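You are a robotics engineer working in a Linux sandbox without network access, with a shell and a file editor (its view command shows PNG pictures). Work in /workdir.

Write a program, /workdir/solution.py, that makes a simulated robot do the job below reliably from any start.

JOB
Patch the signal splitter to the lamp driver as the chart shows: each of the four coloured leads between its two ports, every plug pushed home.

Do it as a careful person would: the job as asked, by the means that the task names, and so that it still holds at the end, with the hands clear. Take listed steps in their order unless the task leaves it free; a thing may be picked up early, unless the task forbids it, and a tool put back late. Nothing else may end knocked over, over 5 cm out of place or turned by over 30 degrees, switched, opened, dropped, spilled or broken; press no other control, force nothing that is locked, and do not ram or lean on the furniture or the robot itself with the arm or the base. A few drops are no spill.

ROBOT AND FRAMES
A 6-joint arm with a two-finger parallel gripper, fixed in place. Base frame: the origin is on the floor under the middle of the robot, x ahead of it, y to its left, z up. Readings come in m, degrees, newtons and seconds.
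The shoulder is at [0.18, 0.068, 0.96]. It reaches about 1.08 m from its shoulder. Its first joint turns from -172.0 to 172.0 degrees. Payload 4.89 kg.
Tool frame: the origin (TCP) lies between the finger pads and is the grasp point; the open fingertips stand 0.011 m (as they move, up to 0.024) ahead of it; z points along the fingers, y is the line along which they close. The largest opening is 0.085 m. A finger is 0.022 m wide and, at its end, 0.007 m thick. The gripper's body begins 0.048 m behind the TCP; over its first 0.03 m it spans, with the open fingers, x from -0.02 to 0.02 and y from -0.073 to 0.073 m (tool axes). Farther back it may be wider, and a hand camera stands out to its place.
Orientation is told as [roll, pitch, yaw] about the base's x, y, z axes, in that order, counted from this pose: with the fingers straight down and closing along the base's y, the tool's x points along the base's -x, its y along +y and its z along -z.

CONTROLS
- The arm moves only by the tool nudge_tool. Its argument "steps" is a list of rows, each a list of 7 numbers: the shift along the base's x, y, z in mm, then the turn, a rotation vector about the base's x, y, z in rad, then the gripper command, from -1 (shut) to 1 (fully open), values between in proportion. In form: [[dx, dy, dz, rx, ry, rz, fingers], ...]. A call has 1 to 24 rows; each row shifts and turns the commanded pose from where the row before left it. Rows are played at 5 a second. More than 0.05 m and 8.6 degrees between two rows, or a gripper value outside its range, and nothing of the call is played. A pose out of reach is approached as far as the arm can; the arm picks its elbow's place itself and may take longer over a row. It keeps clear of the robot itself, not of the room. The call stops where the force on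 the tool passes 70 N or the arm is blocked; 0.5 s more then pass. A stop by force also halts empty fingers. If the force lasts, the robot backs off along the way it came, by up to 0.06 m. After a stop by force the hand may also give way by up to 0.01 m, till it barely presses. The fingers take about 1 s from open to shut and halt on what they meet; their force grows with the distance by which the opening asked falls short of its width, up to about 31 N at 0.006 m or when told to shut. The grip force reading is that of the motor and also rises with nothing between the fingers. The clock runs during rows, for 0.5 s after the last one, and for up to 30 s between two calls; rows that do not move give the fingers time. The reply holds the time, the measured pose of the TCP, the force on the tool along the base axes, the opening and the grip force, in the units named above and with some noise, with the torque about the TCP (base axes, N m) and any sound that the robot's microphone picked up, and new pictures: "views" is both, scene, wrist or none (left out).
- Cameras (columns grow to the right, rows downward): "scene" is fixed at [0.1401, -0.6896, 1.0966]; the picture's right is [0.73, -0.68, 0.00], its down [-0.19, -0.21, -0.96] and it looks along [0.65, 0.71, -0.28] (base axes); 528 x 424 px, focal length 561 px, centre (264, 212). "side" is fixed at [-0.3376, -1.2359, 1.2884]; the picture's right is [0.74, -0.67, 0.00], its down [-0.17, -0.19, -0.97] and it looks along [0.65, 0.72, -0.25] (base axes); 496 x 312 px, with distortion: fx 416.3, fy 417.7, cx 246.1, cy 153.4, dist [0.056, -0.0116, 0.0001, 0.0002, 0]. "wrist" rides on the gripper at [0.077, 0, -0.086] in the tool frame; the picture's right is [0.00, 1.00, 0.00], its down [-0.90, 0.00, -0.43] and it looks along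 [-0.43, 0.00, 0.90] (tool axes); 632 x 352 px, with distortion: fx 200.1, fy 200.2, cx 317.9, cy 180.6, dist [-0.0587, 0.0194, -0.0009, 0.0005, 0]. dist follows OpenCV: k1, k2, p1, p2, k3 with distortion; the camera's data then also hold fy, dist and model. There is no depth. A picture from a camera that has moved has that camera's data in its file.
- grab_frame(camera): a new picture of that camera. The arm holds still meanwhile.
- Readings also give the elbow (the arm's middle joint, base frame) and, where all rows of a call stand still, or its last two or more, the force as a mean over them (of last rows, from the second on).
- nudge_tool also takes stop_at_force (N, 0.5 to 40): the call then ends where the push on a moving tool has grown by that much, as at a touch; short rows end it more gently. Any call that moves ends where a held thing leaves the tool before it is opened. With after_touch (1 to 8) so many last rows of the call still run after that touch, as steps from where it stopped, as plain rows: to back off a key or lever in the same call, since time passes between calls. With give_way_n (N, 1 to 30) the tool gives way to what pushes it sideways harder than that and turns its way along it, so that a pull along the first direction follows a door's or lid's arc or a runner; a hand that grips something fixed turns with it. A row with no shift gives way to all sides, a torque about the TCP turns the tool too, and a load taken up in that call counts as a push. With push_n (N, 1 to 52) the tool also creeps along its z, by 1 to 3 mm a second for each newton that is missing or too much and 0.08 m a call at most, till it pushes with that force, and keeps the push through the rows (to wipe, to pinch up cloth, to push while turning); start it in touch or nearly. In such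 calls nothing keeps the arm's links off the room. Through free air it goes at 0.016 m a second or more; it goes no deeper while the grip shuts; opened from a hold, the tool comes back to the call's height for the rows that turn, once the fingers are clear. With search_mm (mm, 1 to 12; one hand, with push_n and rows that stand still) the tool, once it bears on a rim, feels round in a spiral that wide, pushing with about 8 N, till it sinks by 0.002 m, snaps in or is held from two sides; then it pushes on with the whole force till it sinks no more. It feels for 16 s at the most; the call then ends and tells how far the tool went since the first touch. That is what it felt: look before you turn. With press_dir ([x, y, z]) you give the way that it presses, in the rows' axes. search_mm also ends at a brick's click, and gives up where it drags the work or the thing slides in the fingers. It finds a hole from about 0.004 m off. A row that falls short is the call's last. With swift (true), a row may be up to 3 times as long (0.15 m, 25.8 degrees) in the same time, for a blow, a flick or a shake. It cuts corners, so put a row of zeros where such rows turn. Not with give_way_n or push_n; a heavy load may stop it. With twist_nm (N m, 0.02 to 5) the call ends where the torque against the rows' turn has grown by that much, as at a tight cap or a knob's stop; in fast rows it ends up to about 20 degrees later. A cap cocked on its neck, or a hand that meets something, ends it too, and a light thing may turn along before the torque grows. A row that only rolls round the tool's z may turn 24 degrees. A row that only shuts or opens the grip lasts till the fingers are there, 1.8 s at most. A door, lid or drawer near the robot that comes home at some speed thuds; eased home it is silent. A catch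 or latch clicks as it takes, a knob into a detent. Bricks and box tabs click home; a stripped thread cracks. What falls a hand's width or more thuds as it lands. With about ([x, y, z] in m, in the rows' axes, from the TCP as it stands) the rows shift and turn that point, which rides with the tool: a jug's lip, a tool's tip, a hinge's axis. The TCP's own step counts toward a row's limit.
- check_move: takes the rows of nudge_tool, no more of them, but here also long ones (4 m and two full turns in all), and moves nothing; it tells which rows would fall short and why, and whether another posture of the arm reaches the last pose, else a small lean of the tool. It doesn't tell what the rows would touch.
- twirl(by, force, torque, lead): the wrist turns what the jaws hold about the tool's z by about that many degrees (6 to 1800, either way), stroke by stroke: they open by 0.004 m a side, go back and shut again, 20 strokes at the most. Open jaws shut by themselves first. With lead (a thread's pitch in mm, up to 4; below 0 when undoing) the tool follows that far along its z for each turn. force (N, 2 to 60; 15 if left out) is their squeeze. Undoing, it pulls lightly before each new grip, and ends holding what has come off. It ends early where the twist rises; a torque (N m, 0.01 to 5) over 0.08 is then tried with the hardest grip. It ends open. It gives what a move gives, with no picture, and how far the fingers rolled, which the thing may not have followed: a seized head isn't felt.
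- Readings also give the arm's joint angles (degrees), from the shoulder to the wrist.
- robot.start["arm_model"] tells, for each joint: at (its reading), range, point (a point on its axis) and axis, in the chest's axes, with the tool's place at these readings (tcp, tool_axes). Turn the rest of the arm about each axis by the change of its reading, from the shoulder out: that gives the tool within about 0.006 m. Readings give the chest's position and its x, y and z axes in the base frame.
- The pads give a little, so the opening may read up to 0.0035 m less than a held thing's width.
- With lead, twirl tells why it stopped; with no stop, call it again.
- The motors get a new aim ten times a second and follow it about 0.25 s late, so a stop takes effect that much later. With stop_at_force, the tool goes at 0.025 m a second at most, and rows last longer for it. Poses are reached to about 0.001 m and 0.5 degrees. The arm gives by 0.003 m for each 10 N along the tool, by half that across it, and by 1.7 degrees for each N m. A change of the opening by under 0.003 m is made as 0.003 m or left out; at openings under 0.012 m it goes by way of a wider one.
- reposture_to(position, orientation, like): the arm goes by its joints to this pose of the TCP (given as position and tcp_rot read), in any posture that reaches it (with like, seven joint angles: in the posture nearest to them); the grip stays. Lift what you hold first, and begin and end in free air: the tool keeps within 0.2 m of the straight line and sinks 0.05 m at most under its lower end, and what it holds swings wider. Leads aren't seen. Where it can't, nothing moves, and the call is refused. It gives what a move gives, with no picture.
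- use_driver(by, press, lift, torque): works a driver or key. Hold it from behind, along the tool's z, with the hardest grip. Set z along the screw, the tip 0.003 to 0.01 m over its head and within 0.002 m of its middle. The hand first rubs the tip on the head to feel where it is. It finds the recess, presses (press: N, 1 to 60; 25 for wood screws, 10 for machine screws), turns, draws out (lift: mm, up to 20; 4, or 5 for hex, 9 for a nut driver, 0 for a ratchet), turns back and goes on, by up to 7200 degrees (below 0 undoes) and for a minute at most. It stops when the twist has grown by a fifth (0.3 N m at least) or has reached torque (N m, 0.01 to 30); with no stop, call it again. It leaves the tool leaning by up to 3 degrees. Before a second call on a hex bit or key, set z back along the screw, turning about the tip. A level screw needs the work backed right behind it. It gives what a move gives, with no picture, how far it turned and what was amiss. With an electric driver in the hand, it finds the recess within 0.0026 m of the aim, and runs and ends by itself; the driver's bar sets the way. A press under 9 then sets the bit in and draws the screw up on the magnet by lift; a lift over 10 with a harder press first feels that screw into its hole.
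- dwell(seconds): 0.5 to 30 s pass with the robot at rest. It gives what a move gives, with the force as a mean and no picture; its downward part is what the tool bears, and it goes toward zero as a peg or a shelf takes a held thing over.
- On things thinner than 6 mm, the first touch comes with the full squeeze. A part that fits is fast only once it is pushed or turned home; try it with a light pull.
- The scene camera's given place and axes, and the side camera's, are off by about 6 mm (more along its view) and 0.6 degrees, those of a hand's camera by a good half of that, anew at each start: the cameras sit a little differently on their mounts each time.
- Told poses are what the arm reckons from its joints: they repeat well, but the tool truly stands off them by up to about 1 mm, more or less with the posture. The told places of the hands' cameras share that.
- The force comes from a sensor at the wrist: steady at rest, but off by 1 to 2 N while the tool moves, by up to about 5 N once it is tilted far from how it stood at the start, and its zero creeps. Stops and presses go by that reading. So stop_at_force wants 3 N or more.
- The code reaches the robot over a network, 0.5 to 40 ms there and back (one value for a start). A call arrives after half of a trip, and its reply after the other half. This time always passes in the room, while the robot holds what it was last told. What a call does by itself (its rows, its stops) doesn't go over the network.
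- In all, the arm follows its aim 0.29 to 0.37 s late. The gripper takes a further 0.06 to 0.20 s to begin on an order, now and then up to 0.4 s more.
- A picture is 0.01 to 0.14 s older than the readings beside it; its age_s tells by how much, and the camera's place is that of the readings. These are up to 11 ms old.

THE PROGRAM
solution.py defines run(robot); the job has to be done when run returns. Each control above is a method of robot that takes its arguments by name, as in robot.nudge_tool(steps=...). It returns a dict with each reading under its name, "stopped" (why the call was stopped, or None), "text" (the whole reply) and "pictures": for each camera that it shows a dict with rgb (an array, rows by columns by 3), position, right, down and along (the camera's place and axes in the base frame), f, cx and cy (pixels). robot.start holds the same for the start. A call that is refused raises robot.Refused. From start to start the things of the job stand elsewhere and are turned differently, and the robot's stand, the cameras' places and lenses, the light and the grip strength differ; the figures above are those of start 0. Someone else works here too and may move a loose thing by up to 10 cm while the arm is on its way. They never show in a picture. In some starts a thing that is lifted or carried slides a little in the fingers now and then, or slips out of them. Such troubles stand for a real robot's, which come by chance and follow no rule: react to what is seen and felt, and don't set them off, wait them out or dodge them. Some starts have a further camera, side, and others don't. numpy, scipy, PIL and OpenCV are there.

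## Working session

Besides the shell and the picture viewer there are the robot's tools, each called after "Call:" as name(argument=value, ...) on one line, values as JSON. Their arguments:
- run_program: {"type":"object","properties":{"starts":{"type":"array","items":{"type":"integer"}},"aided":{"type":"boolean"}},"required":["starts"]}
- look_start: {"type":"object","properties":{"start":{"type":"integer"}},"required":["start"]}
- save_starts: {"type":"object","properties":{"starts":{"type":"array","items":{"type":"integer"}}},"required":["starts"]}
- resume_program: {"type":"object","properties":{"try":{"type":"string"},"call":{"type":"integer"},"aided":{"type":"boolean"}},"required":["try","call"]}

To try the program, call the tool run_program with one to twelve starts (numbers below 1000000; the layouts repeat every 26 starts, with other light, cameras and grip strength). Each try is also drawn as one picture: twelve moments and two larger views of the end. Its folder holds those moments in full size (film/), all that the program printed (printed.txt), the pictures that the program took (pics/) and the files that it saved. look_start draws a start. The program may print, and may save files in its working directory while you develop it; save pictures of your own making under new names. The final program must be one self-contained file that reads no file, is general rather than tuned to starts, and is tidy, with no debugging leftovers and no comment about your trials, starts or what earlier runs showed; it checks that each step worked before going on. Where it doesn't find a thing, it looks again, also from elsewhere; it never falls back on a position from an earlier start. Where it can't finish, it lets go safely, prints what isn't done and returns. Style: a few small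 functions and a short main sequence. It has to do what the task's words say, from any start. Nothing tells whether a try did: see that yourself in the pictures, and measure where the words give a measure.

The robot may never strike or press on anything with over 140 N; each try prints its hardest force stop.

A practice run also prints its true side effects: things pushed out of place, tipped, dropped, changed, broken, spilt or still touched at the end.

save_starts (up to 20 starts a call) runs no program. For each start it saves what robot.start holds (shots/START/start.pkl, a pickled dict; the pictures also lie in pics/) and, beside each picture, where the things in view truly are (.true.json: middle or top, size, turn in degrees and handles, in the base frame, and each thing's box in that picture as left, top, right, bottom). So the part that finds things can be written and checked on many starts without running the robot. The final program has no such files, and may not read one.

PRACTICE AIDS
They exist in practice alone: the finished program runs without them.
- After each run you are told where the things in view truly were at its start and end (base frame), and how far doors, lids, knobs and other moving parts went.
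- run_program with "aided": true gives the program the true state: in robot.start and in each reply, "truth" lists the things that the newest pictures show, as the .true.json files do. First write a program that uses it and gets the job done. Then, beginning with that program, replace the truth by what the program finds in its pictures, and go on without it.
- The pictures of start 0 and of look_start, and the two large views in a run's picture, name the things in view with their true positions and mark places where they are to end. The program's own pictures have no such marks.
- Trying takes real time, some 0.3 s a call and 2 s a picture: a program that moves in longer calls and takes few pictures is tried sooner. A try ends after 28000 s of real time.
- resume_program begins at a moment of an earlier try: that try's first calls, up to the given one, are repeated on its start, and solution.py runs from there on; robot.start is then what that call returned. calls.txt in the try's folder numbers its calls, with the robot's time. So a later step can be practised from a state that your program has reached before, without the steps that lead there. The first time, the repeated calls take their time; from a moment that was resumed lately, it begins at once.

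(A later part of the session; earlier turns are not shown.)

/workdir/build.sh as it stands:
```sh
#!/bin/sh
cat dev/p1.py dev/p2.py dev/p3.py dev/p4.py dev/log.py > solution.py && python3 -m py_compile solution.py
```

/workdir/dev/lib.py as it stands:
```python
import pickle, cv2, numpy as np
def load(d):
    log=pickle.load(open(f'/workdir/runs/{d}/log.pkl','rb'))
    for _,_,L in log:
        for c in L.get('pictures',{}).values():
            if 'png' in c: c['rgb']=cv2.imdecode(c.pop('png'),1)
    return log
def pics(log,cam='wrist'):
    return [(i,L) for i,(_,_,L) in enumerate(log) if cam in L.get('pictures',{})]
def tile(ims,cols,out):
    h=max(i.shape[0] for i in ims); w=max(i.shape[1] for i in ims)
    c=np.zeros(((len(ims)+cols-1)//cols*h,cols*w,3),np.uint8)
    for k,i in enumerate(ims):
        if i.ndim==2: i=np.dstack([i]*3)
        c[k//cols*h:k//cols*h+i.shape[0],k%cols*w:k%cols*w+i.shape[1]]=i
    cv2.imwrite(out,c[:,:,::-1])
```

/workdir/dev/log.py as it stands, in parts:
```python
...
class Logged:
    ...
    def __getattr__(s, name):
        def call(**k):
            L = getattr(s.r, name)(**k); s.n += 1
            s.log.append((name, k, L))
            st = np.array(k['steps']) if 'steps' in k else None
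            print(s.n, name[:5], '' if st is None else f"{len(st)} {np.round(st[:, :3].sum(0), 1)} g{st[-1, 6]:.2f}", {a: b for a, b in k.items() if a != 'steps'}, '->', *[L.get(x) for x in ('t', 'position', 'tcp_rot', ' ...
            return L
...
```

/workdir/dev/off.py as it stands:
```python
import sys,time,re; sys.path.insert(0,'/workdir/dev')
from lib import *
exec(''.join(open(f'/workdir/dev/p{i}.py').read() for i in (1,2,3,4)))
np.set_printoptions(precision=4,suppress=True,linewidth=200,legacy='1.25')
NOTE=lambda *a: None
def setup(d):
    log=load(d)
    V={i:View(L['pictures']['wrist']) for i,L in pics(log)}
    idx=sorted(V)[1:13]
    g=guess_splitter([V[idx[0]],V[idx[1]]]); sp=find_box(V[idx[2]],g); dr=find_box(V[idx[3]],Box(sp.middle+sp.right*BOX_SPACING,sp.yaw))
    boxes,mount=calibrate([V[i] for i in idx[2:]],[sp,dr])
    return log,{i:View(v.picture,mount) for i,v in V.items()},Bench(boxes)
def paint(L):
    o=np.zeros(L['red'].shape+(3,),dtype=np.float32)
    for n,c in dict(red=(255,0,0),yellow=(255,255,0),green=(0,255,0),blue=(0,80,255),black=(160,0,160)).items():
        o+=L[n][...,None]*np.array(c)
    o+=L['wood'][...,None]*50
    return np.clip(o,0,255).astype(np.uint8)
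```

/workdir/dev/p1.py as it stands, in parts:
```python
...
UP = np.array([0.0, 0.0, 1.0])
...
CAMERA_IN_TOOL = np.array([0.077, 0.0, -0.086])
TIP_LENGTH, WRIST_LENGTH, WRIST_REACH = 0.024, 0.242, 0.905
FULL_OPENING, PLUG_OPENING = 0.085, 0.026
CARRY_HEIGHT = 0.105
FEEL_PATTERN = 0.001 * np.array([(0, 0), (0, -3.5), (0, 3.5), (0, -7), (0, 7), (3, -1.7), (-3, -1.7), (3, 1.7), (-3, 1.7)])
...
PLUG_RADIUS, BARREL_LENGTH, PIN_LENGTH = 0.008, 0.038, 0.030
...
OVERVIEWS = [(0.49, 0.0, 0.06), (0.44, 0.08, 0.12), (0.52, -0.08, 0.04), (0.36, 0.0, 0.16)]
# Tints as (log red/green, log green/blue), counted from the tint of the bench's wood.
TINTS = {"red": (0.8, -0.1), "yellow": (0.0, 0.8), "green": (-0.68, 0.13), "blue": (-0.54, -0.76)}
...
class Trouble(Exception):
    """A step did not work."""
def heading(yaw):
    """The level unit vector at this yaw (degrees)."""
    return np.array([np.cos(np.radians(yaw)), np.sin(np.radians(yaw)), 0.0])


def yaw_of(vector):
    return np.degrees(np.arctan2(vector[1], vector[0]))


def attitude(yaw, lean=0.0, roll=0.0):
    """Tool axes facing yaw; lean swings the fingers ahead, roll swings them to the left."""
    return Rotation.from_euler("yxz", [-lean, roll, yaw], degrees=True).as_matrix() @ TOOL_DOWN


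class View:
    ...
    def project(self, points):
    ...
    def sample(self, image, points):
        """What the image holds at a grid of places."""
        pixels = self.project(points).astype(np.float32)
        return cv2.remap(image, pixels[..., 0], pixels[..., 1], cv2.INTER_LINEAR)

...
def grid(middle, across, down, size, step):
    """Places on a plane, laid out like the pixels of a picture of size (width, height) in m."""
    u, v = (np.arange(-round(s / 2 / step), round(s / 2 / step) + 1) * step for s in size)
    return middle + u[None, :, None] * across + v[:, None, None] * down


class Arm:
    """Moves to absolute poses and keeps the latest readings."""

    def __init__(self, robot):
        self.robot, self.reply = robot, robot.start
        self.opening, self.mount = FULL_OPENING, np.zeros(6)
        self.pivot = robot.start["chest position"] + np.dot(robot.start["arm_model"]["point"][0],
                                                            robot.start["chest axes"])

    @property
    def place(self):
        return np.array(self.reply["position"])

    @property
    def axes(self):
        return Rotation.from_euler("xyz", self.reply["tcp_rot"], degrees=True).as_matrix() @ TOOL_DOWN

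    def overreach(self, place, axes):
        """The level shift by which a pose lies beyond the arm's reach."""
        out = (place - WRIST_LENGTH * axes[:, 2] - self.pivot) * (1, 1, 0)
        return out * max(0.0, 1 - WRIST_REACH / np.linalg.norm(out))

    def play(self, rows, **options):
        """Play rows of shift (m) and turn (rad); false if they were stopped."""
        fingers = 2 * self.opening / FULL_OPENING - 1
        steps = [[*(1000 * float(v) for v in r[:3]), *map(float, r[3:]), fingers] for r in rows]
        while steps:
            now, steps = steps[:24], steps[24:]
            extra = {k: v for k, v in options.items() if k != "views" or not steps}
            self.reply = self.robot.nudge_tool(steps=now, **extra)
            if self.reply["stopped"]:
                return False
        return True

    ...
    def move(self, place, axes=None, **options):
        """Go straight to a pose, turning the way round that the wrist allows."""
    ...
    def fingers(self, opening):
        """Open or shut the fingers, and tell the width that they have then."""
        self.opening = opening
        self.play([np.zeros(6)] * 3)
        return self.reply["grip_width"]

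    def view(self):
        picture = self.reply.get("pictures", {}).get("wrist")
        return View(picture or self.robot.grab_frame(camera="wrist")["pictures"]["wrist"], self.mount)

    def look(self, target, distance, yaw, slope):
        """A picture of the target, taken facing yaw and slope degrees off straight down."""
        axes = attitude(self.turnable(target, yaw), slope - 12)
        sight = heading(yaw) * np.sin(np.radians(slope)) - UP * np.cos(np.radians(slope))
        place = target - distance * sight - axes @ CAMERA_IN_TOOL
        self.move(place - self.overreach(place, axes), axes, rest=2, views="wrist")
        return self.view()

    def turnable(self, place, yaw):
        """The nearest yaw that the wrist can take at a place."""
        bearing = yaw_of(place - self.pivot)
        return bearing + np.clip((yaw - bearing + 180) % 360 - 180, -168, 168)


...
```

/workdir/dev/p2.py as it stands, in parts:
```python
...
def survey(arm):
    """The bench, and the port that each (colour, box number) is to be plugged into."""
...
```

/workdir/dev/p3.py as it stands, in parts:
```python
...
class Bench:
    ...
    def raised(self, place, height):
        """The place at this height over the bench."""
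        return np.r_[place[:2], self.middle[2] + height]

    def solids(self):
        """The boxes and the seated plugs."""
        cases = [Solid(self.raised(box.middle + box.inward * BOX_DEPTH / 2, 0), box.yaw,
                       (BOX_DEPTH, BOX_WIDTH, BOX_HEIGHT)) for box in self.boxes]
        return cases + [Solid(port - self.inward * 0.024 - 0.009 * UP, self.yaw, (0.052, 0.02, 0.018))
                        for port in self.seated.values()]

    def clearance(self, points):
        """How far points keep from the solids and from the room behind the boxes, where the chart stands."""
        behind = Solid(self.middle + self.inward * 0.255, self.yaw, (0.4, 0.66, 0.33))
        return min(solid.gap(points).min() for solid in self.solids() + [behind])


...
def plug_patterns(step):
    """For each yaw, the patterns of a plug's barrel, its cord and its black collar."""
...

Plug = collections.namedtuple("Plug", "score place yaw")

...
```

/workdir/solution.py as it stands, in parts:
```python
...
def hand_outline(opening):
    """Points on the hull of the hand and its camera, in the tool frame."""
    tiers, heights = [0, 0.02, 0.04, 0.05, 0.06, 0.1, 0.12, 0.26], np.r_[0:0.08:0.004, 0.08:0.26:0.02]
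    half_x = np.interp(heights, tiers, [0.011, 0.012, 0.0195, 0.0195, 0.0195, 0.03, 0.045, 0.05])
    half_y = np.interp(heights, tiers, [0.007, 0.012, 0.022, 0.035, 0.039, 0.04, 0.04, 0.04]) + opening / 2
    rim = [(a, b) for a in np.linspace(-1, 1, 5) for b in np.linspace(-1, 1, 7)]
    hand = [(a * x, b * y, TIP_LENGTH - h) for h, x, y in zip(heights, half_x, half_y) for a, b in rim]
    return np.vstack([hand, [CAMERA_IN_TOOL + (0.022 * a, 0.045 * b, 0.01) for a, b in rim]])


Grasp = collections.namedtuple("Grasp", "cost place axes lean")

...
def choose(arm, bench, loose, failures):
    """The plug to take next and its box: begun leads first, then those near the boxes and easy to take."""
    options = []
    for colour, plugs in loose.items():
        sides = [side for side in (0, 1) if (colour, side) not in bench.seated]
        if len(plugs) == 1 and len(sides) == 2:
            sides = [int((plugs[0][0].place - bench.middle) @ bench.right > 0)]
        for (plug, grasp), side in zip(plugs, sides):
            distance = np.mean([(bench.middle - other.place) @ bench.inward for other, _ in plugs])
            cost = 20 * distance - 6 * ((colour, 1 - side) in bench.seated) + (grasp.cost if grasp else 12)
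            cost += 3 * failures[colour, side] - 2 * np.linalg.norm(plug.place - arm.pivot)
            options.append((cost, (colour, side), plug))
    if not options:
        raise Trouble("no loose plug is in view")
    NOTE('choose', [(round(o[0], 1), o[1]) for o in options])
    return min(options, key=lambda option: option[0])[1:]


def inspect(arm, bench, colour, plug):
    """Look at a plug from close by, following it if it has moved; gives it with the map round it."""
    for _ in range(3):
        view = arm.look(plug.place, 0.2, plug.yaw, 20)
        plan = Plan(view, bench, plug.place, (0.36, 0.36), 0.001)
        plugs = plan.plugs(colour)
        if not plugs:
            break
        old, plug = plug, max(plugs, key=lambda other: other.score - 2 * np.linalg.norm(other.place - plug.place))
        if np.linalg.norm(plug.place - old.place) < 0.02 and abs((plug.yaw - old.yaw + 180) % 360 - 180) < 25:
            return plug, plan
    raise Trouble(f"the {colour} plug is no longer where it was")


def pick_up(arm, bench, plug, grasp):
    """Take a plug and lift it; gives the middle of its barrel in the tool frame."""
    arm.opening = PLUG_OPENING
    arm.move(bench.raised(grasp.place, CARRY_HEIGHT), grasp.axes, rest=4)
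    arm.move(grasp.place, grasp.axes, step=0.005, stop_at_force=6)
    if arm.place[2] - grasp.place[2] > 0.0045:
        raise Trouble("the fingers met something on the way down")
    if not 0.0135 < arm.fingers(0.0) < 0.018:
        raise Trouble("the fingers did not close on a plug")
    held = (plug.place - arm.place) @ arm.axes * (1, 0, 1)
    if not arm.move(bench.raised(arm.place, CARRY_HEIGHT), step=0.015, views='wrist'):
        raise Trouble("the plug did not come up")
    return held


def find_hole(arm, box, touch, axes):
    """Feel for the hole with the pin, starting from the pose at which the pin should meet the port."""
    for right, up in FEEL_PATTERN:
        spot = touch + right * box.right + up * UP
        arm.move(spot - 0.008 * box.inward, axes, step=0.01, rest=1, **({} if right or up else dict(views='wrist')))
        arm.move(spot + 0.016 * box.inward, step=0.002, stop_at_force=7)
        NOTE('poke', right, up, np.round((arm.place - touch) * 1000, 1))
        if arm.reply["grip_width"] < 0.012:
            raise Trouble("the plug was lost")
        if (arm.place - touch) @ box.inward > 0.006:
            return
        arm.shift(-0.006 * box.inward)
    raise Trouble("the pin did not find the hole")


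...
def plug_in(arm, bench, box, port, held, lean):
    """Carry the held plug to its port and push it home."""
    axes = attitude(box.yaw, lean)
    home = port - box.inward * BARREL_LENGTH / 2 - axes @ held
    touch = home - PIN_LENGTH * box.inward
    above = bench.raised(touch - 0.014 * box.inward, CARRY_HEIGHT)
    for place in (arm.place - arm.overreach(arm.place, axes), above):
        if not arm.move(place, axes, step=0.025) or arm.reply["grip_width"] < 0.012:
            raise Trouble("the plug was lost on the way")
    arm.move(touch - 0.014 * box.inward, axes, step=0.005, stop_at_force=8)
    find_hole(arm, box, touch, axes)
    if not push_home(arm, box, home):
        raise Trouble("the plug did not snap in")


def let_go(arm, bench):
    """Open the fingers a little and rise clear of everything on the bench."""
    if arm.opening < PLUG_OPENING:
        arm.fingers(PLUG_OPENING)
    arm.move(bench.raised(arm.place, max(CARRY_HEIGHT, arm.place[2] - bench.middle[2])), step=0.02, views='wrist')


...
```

View /workdir/v/a.png

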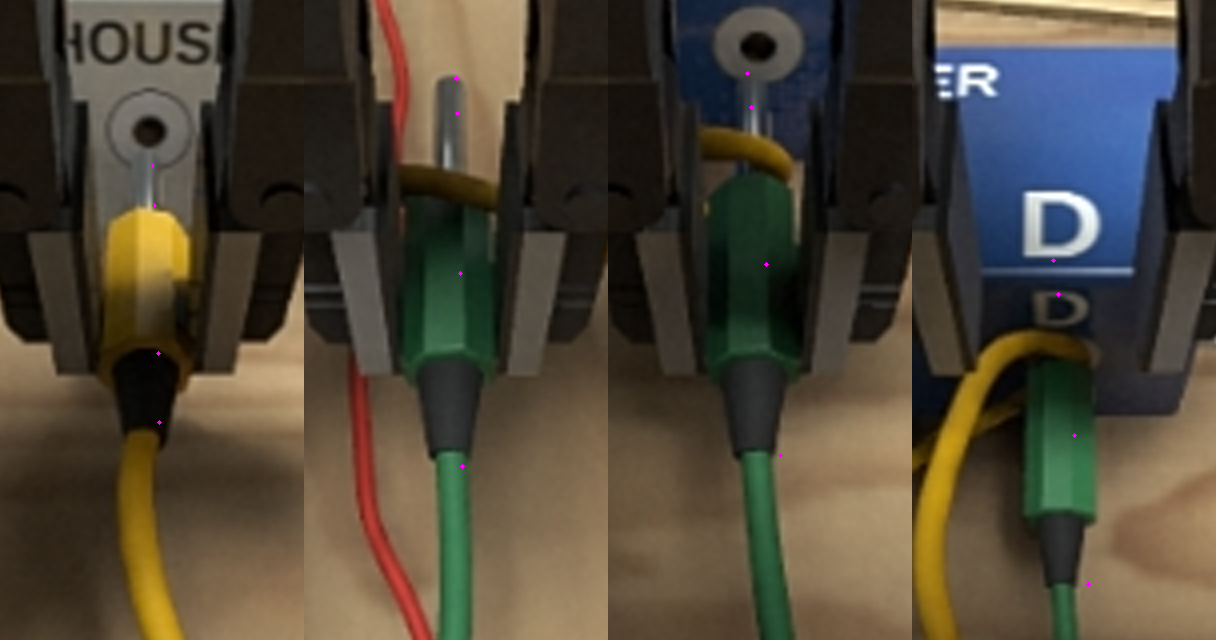

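```bash
cd /workdir && python3 - <<'EOF'
s=open('dev/p3.py').read()
a=s.index('Plug = collections.namedtuple')
s=s[:a]+'''Spot = collections.namedtuple("Spot", "score place yaw")


class Plan:
    """A picture redrawn as a map of what lies on the bench."""

    def __init__(self, view, bench, middle, size, step):
        self.places = grid(bench.raised(middle, PLUG_RADIUS), heading(0), heading(90), size, step)
        self.step, seen = step, np.ones_like(view.grey)
        for solid in bench.solids():
            cv2.fillConvexPoly(seen, cv2.convexHull(view.project(solid.corners).round().astype(np.int32)), 0)
        self.layers = {name: view.sample(layer * seen, self.places) for name, layer in view.layers.items()}
        self.on_bench = cv2.blur(self.layers["wood"], (round(0.08 / step),) * 2) > 0.1

    def thick(self, colour):
        """A colour's layer without its cords."""
        disc = cv2.getStructuringElement(cv2.MORPH_ELLIPSE, (round(0.0045 / self.step) * 2 + 1,) * 2)
        return cv2.morphologyEx(self.layers[colour], cv2.MORPH_OPEN, disc)

    def plugs(self, colour):
        """The likeliest loose plugs of a colour, the best first: the barrel's middle and the way the pin points."""
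        layers = self.thick(colour), self.layers[colour], self.layers["black"]
        best, yaws = np.zeros(self.on_bench.shape), np.zeros(self.on_bench.shape)
        for yaw, *patterns in plug_patterns(self.step):
            score = sum(cv2.filter2D(layer, -1, pattern) for layer, pattern in zip(layers, patterns))
            yaws[score > best], best = yaw, np.maximum(best, score)
        peaks = (best == ndimage.maximum_filter(best, round(0.024 / self.step))) & (best > 0.35) & self.on_bench
        return sorted(map(Spot, best[peaks], self.places[peaks], yaws[peaks]), key=lambda plug: -plug.score)

    def cord(self, colour):
        """Spots along the plain stretches of a lead's cord."""
        points = self.places[(self.layers[colour] - self.thick(colour) > 0.35) & self.on_bench]
        left, spots = points, []
        while len(left):
            near = points[np.linalg.norm(points - left[0], axis=1) < 0.014]
            left = left[np.linalg.norm(left - left[0], axis=1) > 0.008]
            spread, axes = np.linalg.eigh(np.cov(near[:, :2].T, bias=True))
            if spread[0] < 0.003 ** 2 and spread[1] > 0.006 ** 2:
                spots.append(Spot(1.0, near.mean(0), yaw_of(axes[:, 1])))
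        return spots

    def cover(self, names, middle, yaw, size):
        """The area (square mm) that these layers cover within a rectangle."""
        cells = (grid(middle, heading(yaw), heading(yaw + 90), size, 0.001) - self.places[0, 0]) / self.step
        return sum(ndimage.map_coordinates(self.layers[name], [cells[..., 1], cells[..., 0]], order=1).sum()
                   for name in names)

    def litter(self, colour, middle, yaw, size):
        return self.cover([name for name in TINTS if name != colour], middle, yaw, size)


def plug_shift(view, colour, middle, ahead):
    """How far ahead of middle a plug's barrel is, told by the black collar behind it; None if that doesn't show."""
    along, shifts = np.arange(-0.037, -0.009, 0.0005), np.arange(-0.032, 0.016, 0.0005)
    top = np.interp(along, [-0.031, -0.0191, -0.019], [0.003, 0.0055, PLUG_RADIUS])
    collar = (along > -0.031) & (along < -0.019)
    places = middle + (shifts[:, None] + along)[..., None] * ahead + top[:, None] * UP
    darkness = view.layers["black"] - view.layers[colour]
    lines = [view.sample(darkness, places + side * np.cross(ahead, UP)) for side in (-0.0015, 0, 0.0015)]
    score = np.max([line[:, collar].mean(1) - line[:, ~collar].mean(1) for line in lines], 0)
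    NOTE('shift', round(float(score.max()), 2), round(shifts[score > score.max() - 0.04].mean() * 1000, 1))
    return shifts[score > score.max() - 0.04].mean() if score.max() > 0.8 else None
'''
open('dev/p3.py','w').write(s)
s=open('dev/p1.py').read()
s=s.replace('''        self.opening, self.mount = FULL_OPENING, np.zeros(6)
''','''        self.opening, self.mount, self.snapped = FULL_OPENING, np.zeros(6), False
''').replace('''            self.reply = self.robot.nudge_tool(steps=now, **extra)
''','''            self.reply = self.robot.nudge_tool(steps=now, **extra)
            self.snapped |= "snap" in str(self.reply.get("heard"))
''').replace('''    def overreach(self''','''    @property
    def holding(self):
        return self.opening == 0 and self.reply["grip_width"] > 0.0015

    def overreach(self''')
open('dev/p1.py','w').write(s)
EOF
cat > dev/p4.py <<'EOF'


def hand_outline(opening):
    """Points on the hull of the hand and its camera, in the tool frame."""
    tiers, heights = [0, 0.02, 0.04, 0.05, 0.06, 0.1, 0.12, 0.26], np.r_[0:0.08:0.004, 0.08:0.26:0.02]
    half_x = np.interp(heights, tiers, [0.011, 0.012, 0.0195, 0.0195, 0.0195, 0.03, 0.045, 0.05])
    half_y = np.interp(heights, tiers, [0.007, 0.012, 0.022, 0.035, 0.039, 0.04, 0.04, 0.04]) + opening / 2
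    rim = [(a, b) for a in np.linspace(-1, 1, 5) for b in np.linspace(-1, 1, 7)]
    hand = [(a * x, b * y, TIP_LENGTH - h) for h, x, y in zip(heights, half_x, half_y) for a, b in rim]
    return np.vstack([hand, [CAMERA_IN_TOOL + (0.022 * a, 0.045 * b, 0.01) for a, b in rim]])


HAND = hand_outline(PLUG_OPENING)
Grasp = collections.namedtuple("Grasp", "cost place axes lean")


def has_room(arm, bench, place, axes):
    return not arm.overreach(place, axes).any() and bench.clearance(place + HAND @ axes.T) > 0.003


def plan_grasp(arm, bench, plan, colour, plug):
    """The best pose from which to take a plug by its barrel, or None if there is none."""
    yaw, options = arm.turnable(plug.place, plug.yaw), []
    for back in (0.006, 0.001, 0.011):
        middle = plug.place - back * heading(plug.yaw)
        beside, across = (plan.litter(colour, middle, yaw, (0.024, width)) for width in (0.044, 0.012))
        lowest = 0.0058 if beside > 15 else 0.0015
        for lean, roll in itertools.product((8, 0, 16), (0, 8, -8, 15, -15)):
            axes = attitude(yaw, lean, roll)
            setback = (PLUG_RADIUS - lowest + (HAND @ axes[2]).min()) / axes[2, 2]
            depth, place = TIP_LENGTH - setback, middle - setback * axes[:, 2]
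            cost = abs(lean - 8) / 20 + abs(roll) / 8 + abs(back - 0.006) * 60 + beside / 100 + across / 10
            if across < 25 and depth > 0 and has_room(arm, bench, place, axes):
                options.append(Grasp(cost + 400 * max(0.0, 0.004 - depth), place, axes, lean))
    return min(options, key=lambda grasp: grasp.cost, default=None)


def plan_pinch(arm, bench, plan, colour, spot):
    """A pose from which to pinch the cord at a spot, or None."""
    if plan.litter(colour, spot.place, spot.yaw, (0.026, 0.036)) < 10:
        for lean, yaw in itertools.product((0, 15), (spot.yaw, spot.yaw + 180)):
            axes = attitude(yaw, lean)
            place = bench.raised(spot.place, 0) - (HAND @ axes.T)[(HAND @ axes[2]).argmin(), 2] * UP
            place -= TIP_LENGTH * axes[:, 2] * (1, 1, 0)
            if heading(yaw) @ heading(yaw_of(place - arm.pivot)) > -0.7 and has_room(arm, bench, place, axes):
                return Grasp(0.0, place, axes, lean)
    return None


def scan(arm, bench, attempt):
    """Maps of the bench's left and right half; each attempt looks from elsewhere."""
    arm.opening, plans = FULL_OPENING, []
    back, aside, distance, slope = SCANS[attempt % len(SCANS)]
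    for side in sorted((-aside, aside), key=lambda side: -side * (arm.place - bench.middle) @ bench.right):
        middle = bench.middle - back * bench.inward + side * bench.right
        plans.append(Plan(arm.look(middle, distance, bench.yaw, slope), bench, middle, (0.6, 0.96), 0.002))
    return plans


def loose_plugs(bench, plans, colour):
    """The loose plugs of a lead by the number of the box that they go to, each with the map that shows it best."""
    sides, kept = [side for side in (0, 1) if (colour, side) not in bench.seated], []
    sightings = [(plug, plan) for plan in plans for plug in plan.plugs(colour)[:3]] if sides else []
    for plug, plan in sorted(sightings, key=lambda sighting: -sighting[0].score):
        if len(kept) < len(sides) and all(np.linalg.norm(plug.place - other.place) > 0.04 for other, _ in kept):
            kept.append((plug, plan))
    kept.sort(key=lambda sighting: sighting[0].place @ bench.right)
    if len(kept) == 1 < len(sides):
        sides = [int((kept[0][0].place - bench.middle) @ bench.right > 0)]
    return dict(zip(sides, kept))


def choose(arm, bench, plans, failures):
    """The end to do next, and its plug: begun leads first, then those near the boxes and easy to take."""
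    options = []
    for colour in TINTS:
        plugs = loose_plugs(bench, plans, colour)
        for side, (plug, plan) in plugs.items():
            grasp = plan_grasp(arm, bench, plan, colour, plug)
            cost = 20 * np.mean([(bench.middle - other.place) @ bench.inward for other, _ in plugs.values()])
            cost += (grasp.cost if grasp else 7) - 8 * ((colour, 1 - side) in bench.seated)
            cost += 2 * failures[colour, side] - 2 * np.linalg.norm(plug.place - arm.pivot)
            options.append((cost, (colour, side), plug))
    NOTE('choose', [(round(o[0], 1), o[1]) for o in options])
    return min(options, key=lambda option: option[0], default=(0, None, None))[1:]


def close_plan(arm, bench, spot):
    arm.opening = FULL_OPENING
    return Plan(arm.look(spot.place, 0.2, spot.yaw, 20), bench, spot.place, (0.4, 0.4), 0.001)


def inspect(arm, bench, colour, plug):
    """Look at a plug from close by, following it if it has moved; gives it with the map round it."""
    for _ in range(3):
        plan = close_plan(arm, bench, plug)
        plugs = plan.plugs(colour)
        if not plugs:
            break
        old, plug = plug, max(plugs, key=lambda other: other.score - 2 * np.linalg.norm(other.place - plug.place))
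        if np.linalg.norm(plug.place - old.place) < 0.02 and heading(plug.yaw) @ heading(old.yaw) > 0.9:
            return plug, plan
    raise Trouble(f"the {colour} plug is no longer where it was")


def take(arm, bench, grasp, widths):
    """Come down on a grasp and shut the fingers on something within these widths."""
    arm.opening = PLUG_OPENING
    arm.move(bench.raised(grasp.place, CARRY_HEIGHT), grasp.axes, rest=4)
    arm.move(grasp.place, grasp.axes, step=0.005, stop_at_force=6)
    if arm.place[2] - grasp.place[2] > 0.0045:
        raise Trouble("the fingers met something on the way down")
    if not widths[0] < arm.fingers(0.0) < widths[1]:
        arm.fingers(PLUG_OPENING)
        raise Trouble("the fingers did not close on the right thing")


def carry(arm, place, axes=None, **options):
    """Move what is held, gently enough to notice a cord that catches."""
    if not arm.move(place, axes, step=0.005, stop_at_force=9, **options) or not arm.holding:
        raise Trouble("the lead caught on something" if arm.holding else "the lead slipped from the fingers")


def tow(arm, bench, plan, colour, plug, spots):
    """Drag a plug into the open by its cord, taken at the first of the spots that has room."""
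    spot = next((spot for spot in spots if plan_pinch(arm, bench, plan, colour, spot)), None)
    if spot is None:
        raise Trouble(f"there is no room to take the {colour} lead")
    length, options = np.linalg.norm(plug.place - spot.place), []
    for yaw, distance in itertools.product(range(0, 360, 20), (0.06, 0.09, 0.13, 0.18)):
        hand = spot.place + distance * heading(yaw)
        pulled = np.linalg.norm(plug.place - hand) - length
        trail = yaw_of(plug.place - hand)
        end = hand + length * heading(trail)
        room = min(bench.clearance(np.linspace(hand, end + 0.03 * heading(trail), 8)), 0.08)
        ahead, aside = (np.array([hand, end]) - bench.middle) @ -bench.inward, (end - bench.middle) @ bench.right
        if pulled > 0.025 and ahead.max() < 0.27 and not arm.overreach(end, attitude(0)).any():
            litter = plan.litter(colour, end, trail, (0.05, 0.05))
            options.append((litter / 100 - 150 * room + 8 * distance + 10 * max(0, abs(aside) - 0.35), hand))
    if not options:
        raise Trouble(f"there is no place to drag the {colour} lead to")
    by = min(options, key=lambda option: option[0])[1] - spot.place
    plan = close_plan(arm, bench, spot._replace(yaw=yaw_of(plan_pinch(arm, bench, plan, colour, spot).axes[:, 1]) - 90))
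    near = sorted(plan.cord(colour), key=lambda other: np.linalg.norm(other.place - spot.place))[:6]
    grasp = next(filter(None, (plan_pinch(arm, bench, plan, colour, other) for other in near)), None)
    if grasp is None:
        raise Trouble(f"the {colour} cord is no longer where it was")
    NOTE('TOW', colour, plug.place, grasp.place, by)
    take(arm, bench, grasp, (0.0015, 0.012))
    carry(arm, arm.place + 0.012 * UP)
    carry(arm, arm.place + by)
    arm.fingers(PLUG_OPENING)


def pick_up(arm, bench, plan, colour, plug, grasp):
    """Take a plug, draw it out from under any cord, and lift it; gives its barrel's middle in the tool frame."""
    take(arm, bench, grasp, (0.0135, 0.018))
    held, ahead = (plug.place - arm.place) @ arm.axes * (1, 0, 1), heading(plug.yaw)
    if plan.litter(colour, plug.place + 0.03 * ahead, plug.yaw, (0.05, 0.016)) > 10:
        steps = [arm.place - back * ahead + 0.003 * UP for back in np.arange(0.005, 0.066, 0.005)]
        NOTE('draw out')
        carry(arm, [arm.place, *itertools.takewhile(lambda place: has_room(arm, bench, place, arm.axes), steps)][-1])
    carry(arm, bench.raised(arm.place, CARRY_HEIGHT))
    return held


def find_hole(arm, box, touch):
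    """Feel for the hole with the pin, round the pose at which the pin should meet the port."""
    axes = arm.axes
    for right, up in FEEL_PATTERN:
        spot = touch + right * box.right + up * UP
        arm.move(spot - 0.007 * box.inward, axes, step=0.01, rest=1)
        arm.move(spot + 0.016 * box.inward, step=0.002, stop_at_force=7)
        NOTE('poke', right, up, np.round((arm.place - touch) * 1000, 1))
        if not arm.holding:
            raise Trouble("the plug slipped from the fingers")
        if (arm.place - touch) @ box.inward > 0.006:
            return
        arm.shift(-0.006 * box.inward)
    raise Trouble("the pin did not find the hole")


def push(arm, box, home):
    """Push in short steps till the plug snaps in, resists hard or slides in the fingers; then ease off."""
    arm.snapped = False
    arm.shift(box.inward * min(0.016, (home - arm.place) @ box.inward), step=0.004)
    for _ in range(20):
        if arm.snapped or (arm.place - home) @ box.inward > 0.006 or arm.reply["ft_force"] @ box.inward < -48:
            break
        arm.shift(0.002 * box.inward)
    NOTE('push', arm.snapped, np.round((arm.place - home) * 1000, 1), arm.reply['ft_force'])
    arm.shift(box.inward * 0.0003 * (arm.reply["ft_force"] @ box.inward), rest=1)


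def shortfall(arm, bench, box, colour, port):
    """By how much a plug in its port is short of home, as seen from above; None if it doesn't show."""
    middle = port - box.inward * BARREL_LENGTH / 2
    arm.move(bench.raised(middle - 0.005 * box.inward, CARRY_HEIGHT), attitude(box.yaw, 8), step=0.02, rest=3,
             views="wrist")
    shift = plug_shift(arm.view(), colour, middle, box.inward)
    return None if shift is None else -shift


def regrip(arm, bench, box, point):
    """Shut the fingers round a point on the axis of a plug that sits in its port."""
    axes = attitude(box.yaw, 8)
    take(arm, bench, Grasp(0.0, point - (TIP_LENGTH - 0.007) * axes[:, 2], axes, 8), (0.003, 0.018))


def finish(arm, bench, box, colour, port):
    """Make sure that a plug is home: push it by its shoulder if it isn't, and draw it out if that fails."""
    for last in (False, True):
        snapped, short = arm.snapped, shortfall(arm, bench, box, colour, port)
        if snapped and (short is None or short < 0.004) or last and short is not None and short < 0.0015:
            return
        if short is None:
            raise Trouble(f"the {colour} plug is not in its port")
        NOTE('REGRIP', last, short)
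        regrip(arm, bench, box, port - box.inward * (short + (0.024 if last else BARREL_LENGTH + 0.0135)))
        if last:
            arm.shift(-0.05 * box.inward, step=0.004)
            raise Trouble(f"the {colour} plug would not go home")
        push(arm, box, arm.place + (short + 0.002) * box.inward)
        let_go(arm, bench)


def plug_in(arm, bench, box, colour, port, held, lean):
    """Carry the held plug to its port and push it home."""
    axes = attitude(box.yaw, lean)
    home = port - box.inward * BARREL_LENGTH / 2 - axes @ held
    before = home - (PIN_LENGTH + 0.016) * box.inward
    carry(arm, arm.place - arm.overreach(arm.place, axes), axes)
    carry(arm, bench.raised(before, CARRY_HEIGHT), axes)
    carry(arm, before, axes, rest=2, views="wrist")
    home -= box.inward * (plug_shift(arm.view(), colour, arm.place + arm.axes @ held, box.inward) or 0.0)
    find_hole(arm, box, home - PIN_LENGTH * box.inward)
    push(arm, box, home)
    let_go(arm, bench)
    finish(arm, bench, box, colour, port)


def let_go(arm, bench):
    """Open the fingers a little and rise clear of everything on the bench."""
    if arm.opening < PLUG_OPENING:
        arm.fingers(PLUG_OPENING)
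    if arm.place[2] < bench.middle[2] + CARRY_HEIGHT - 0.01:
        arm.move(bench.raised(arm.place, CARRY_HEIGHT), step=0.02)


def put_down(arm, bench):
    """Lay whatever is held on the bench, away from the boxes."""
    if arm.holding:
        arm.shift(-bench.inward * np.clip(0.11 + (arm.place - bench.middle) @ bench.inward, 0, 0.08),
                  step=0.005, stop_at_force=9)
        arm.move(bench.raised(arm.place, TIP_LENGTH + 0.006), step=0.005, stop_at_force=5)
    let_go(arm, bench)


def connect(arm, bench, end, plug, port, stubborn):
    """Plug one end in; a plug that can't be taken where it lies is only dragged into the open."""
    colour, side = end
    plug, plan = inspect(arm, bench, colour, plug)
    grasp = plan_grasp(arm, bench, plan, colour, plug)
    NOTE('TAKE', end, plug, grasp and (grasp.cost, grasp.lean))
    if grasp is None or stubborn:
        spots = sorted(plan.cord(colour), key=lambda spot: np.linalg.norm(spot.place - plug.place))
        tow(arm, bench, plan, colour, plug, [s for s in spots if np.linalg.norm(s.place - plug.place) > 0.043])
    else:
        held = pick_up(arm, bench, plan, colour, plug, grasp)
        plug_in(arm, bench, bench.boxes[side], colour, port, held, grasp.lean)
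        bench.seated[end] = port


def patch(arm, bench, ports):
    failures = collections.Counter()
    while len(bench.seated) < len(ports) and sum(failures.values()) < 10:
        end = None
        try:
            end, plug = choose(arm, bench, scan(arm, bench, sum(failures.values())), failures)
            if end is None:
                raise Trouble("no loose plug is in view")
            connect(arm, bench, end, plug, ports[end], failures[end] % 3 == 2)
        except Trouble as trouble:
            NOTE('TROUBLE', end, trouble)
        failures[end] += end not in bench.seated
        put_down(arm, bench)


def run(robot):
    arm = Arm(robot)
    bench, ports = survey(arm)
    patch(arm, bench, ports)
    arm.look(bench.middle - 0.1 * bench.inward, 0.35, bench.yaw, 20)
    print(len(bench.seated), 'seated')
EOF
python3 - <<'EOF'
s=open('/workdir/dev/p1.py').read()
s=s.replace('''# Tints as''','''# Looks at the bench, as (back from the ports, to either side, distance, slope).
SCANS = [(0.13, 0.2, 0.38, 12), (0.08, 0.28, 0.36, 4), (0.16, 0.12, 0.42, 18)]
# Tints as''')
open('/workdir/dev/p1.py','w').write(s)
EOF
./build.sh; cat > m.py <<'EOF'
exec(open('dev/off.py').read())
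log,V,B=setup('008_start0')
class R: start=log[0][2]
arm=Arm(R)
t=time.time(); P=[Plan(V[i],B,B.middle-B.inward*.13+B.right*s,(.6,.96),.002) for i,s in ((14,.2),(15,-.2))]
NOTE=print
print(choose(arm,B,P,collections.Counter()),time.time()-t)
plan=Plan(V[16],B,np.array([.87,.24,0]),(.4,.4),.001); p=plan.plugs('yellow')[0]; print(p,plan_grasp(arm,B,plan,'yellow',p),time.time()-t)
for s in plan.cord('yellow')[::3]: print(s,(lambda g: g and g.place)(plan_pinch(arm,B,plan,'yellow',s)))
print(time.time()-t)
EOF
python3 m.py
```

```text
choose [(1.8, ('red', 0)), (1.9, ('red', 1)), (0.2, ('yellow', 0)), (0.3, ('yellow', 1)), (1.3, ('green', 0)), (1.1, ('green', 1)), (2.9, ('blue', 0)), (2.7, ('blue', 1))]
(('yellow', 0), Spot(score=0.879282534122467, place=array([0.8735, 0.2374, 0.729 ]), yaw=80.0)) 5.895323991775513
Spot(score=1.0375018119812012, place=array([0.871, 0.238, 0.729]), yaw=85.0) Grasp(cost=1.4987749652288662, place=array([0.8677, 0.2323, 0.749 ]), axes=array([[-0.0872, -0.9865,  0.1386],
       [-0.9962,  0.0863, -0.0121],
       [ 0.    , -0.1392, -0.9903]]), lean=0) 6.855998992919922
Spot(score=1.0, place=array([0.8661, 0.1515, 0.729 ]), yaw=89.54934523042138) None
Spot(score=1.0, place=array([0.8659, 0.1705, 0.729 ]), yaw=92.43162114254223) None
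Spot(score=1.0, place=array([0.8657, 0.1923, 0.729 ]), yaw=84.52299131201742) None
6.861142873764038
```

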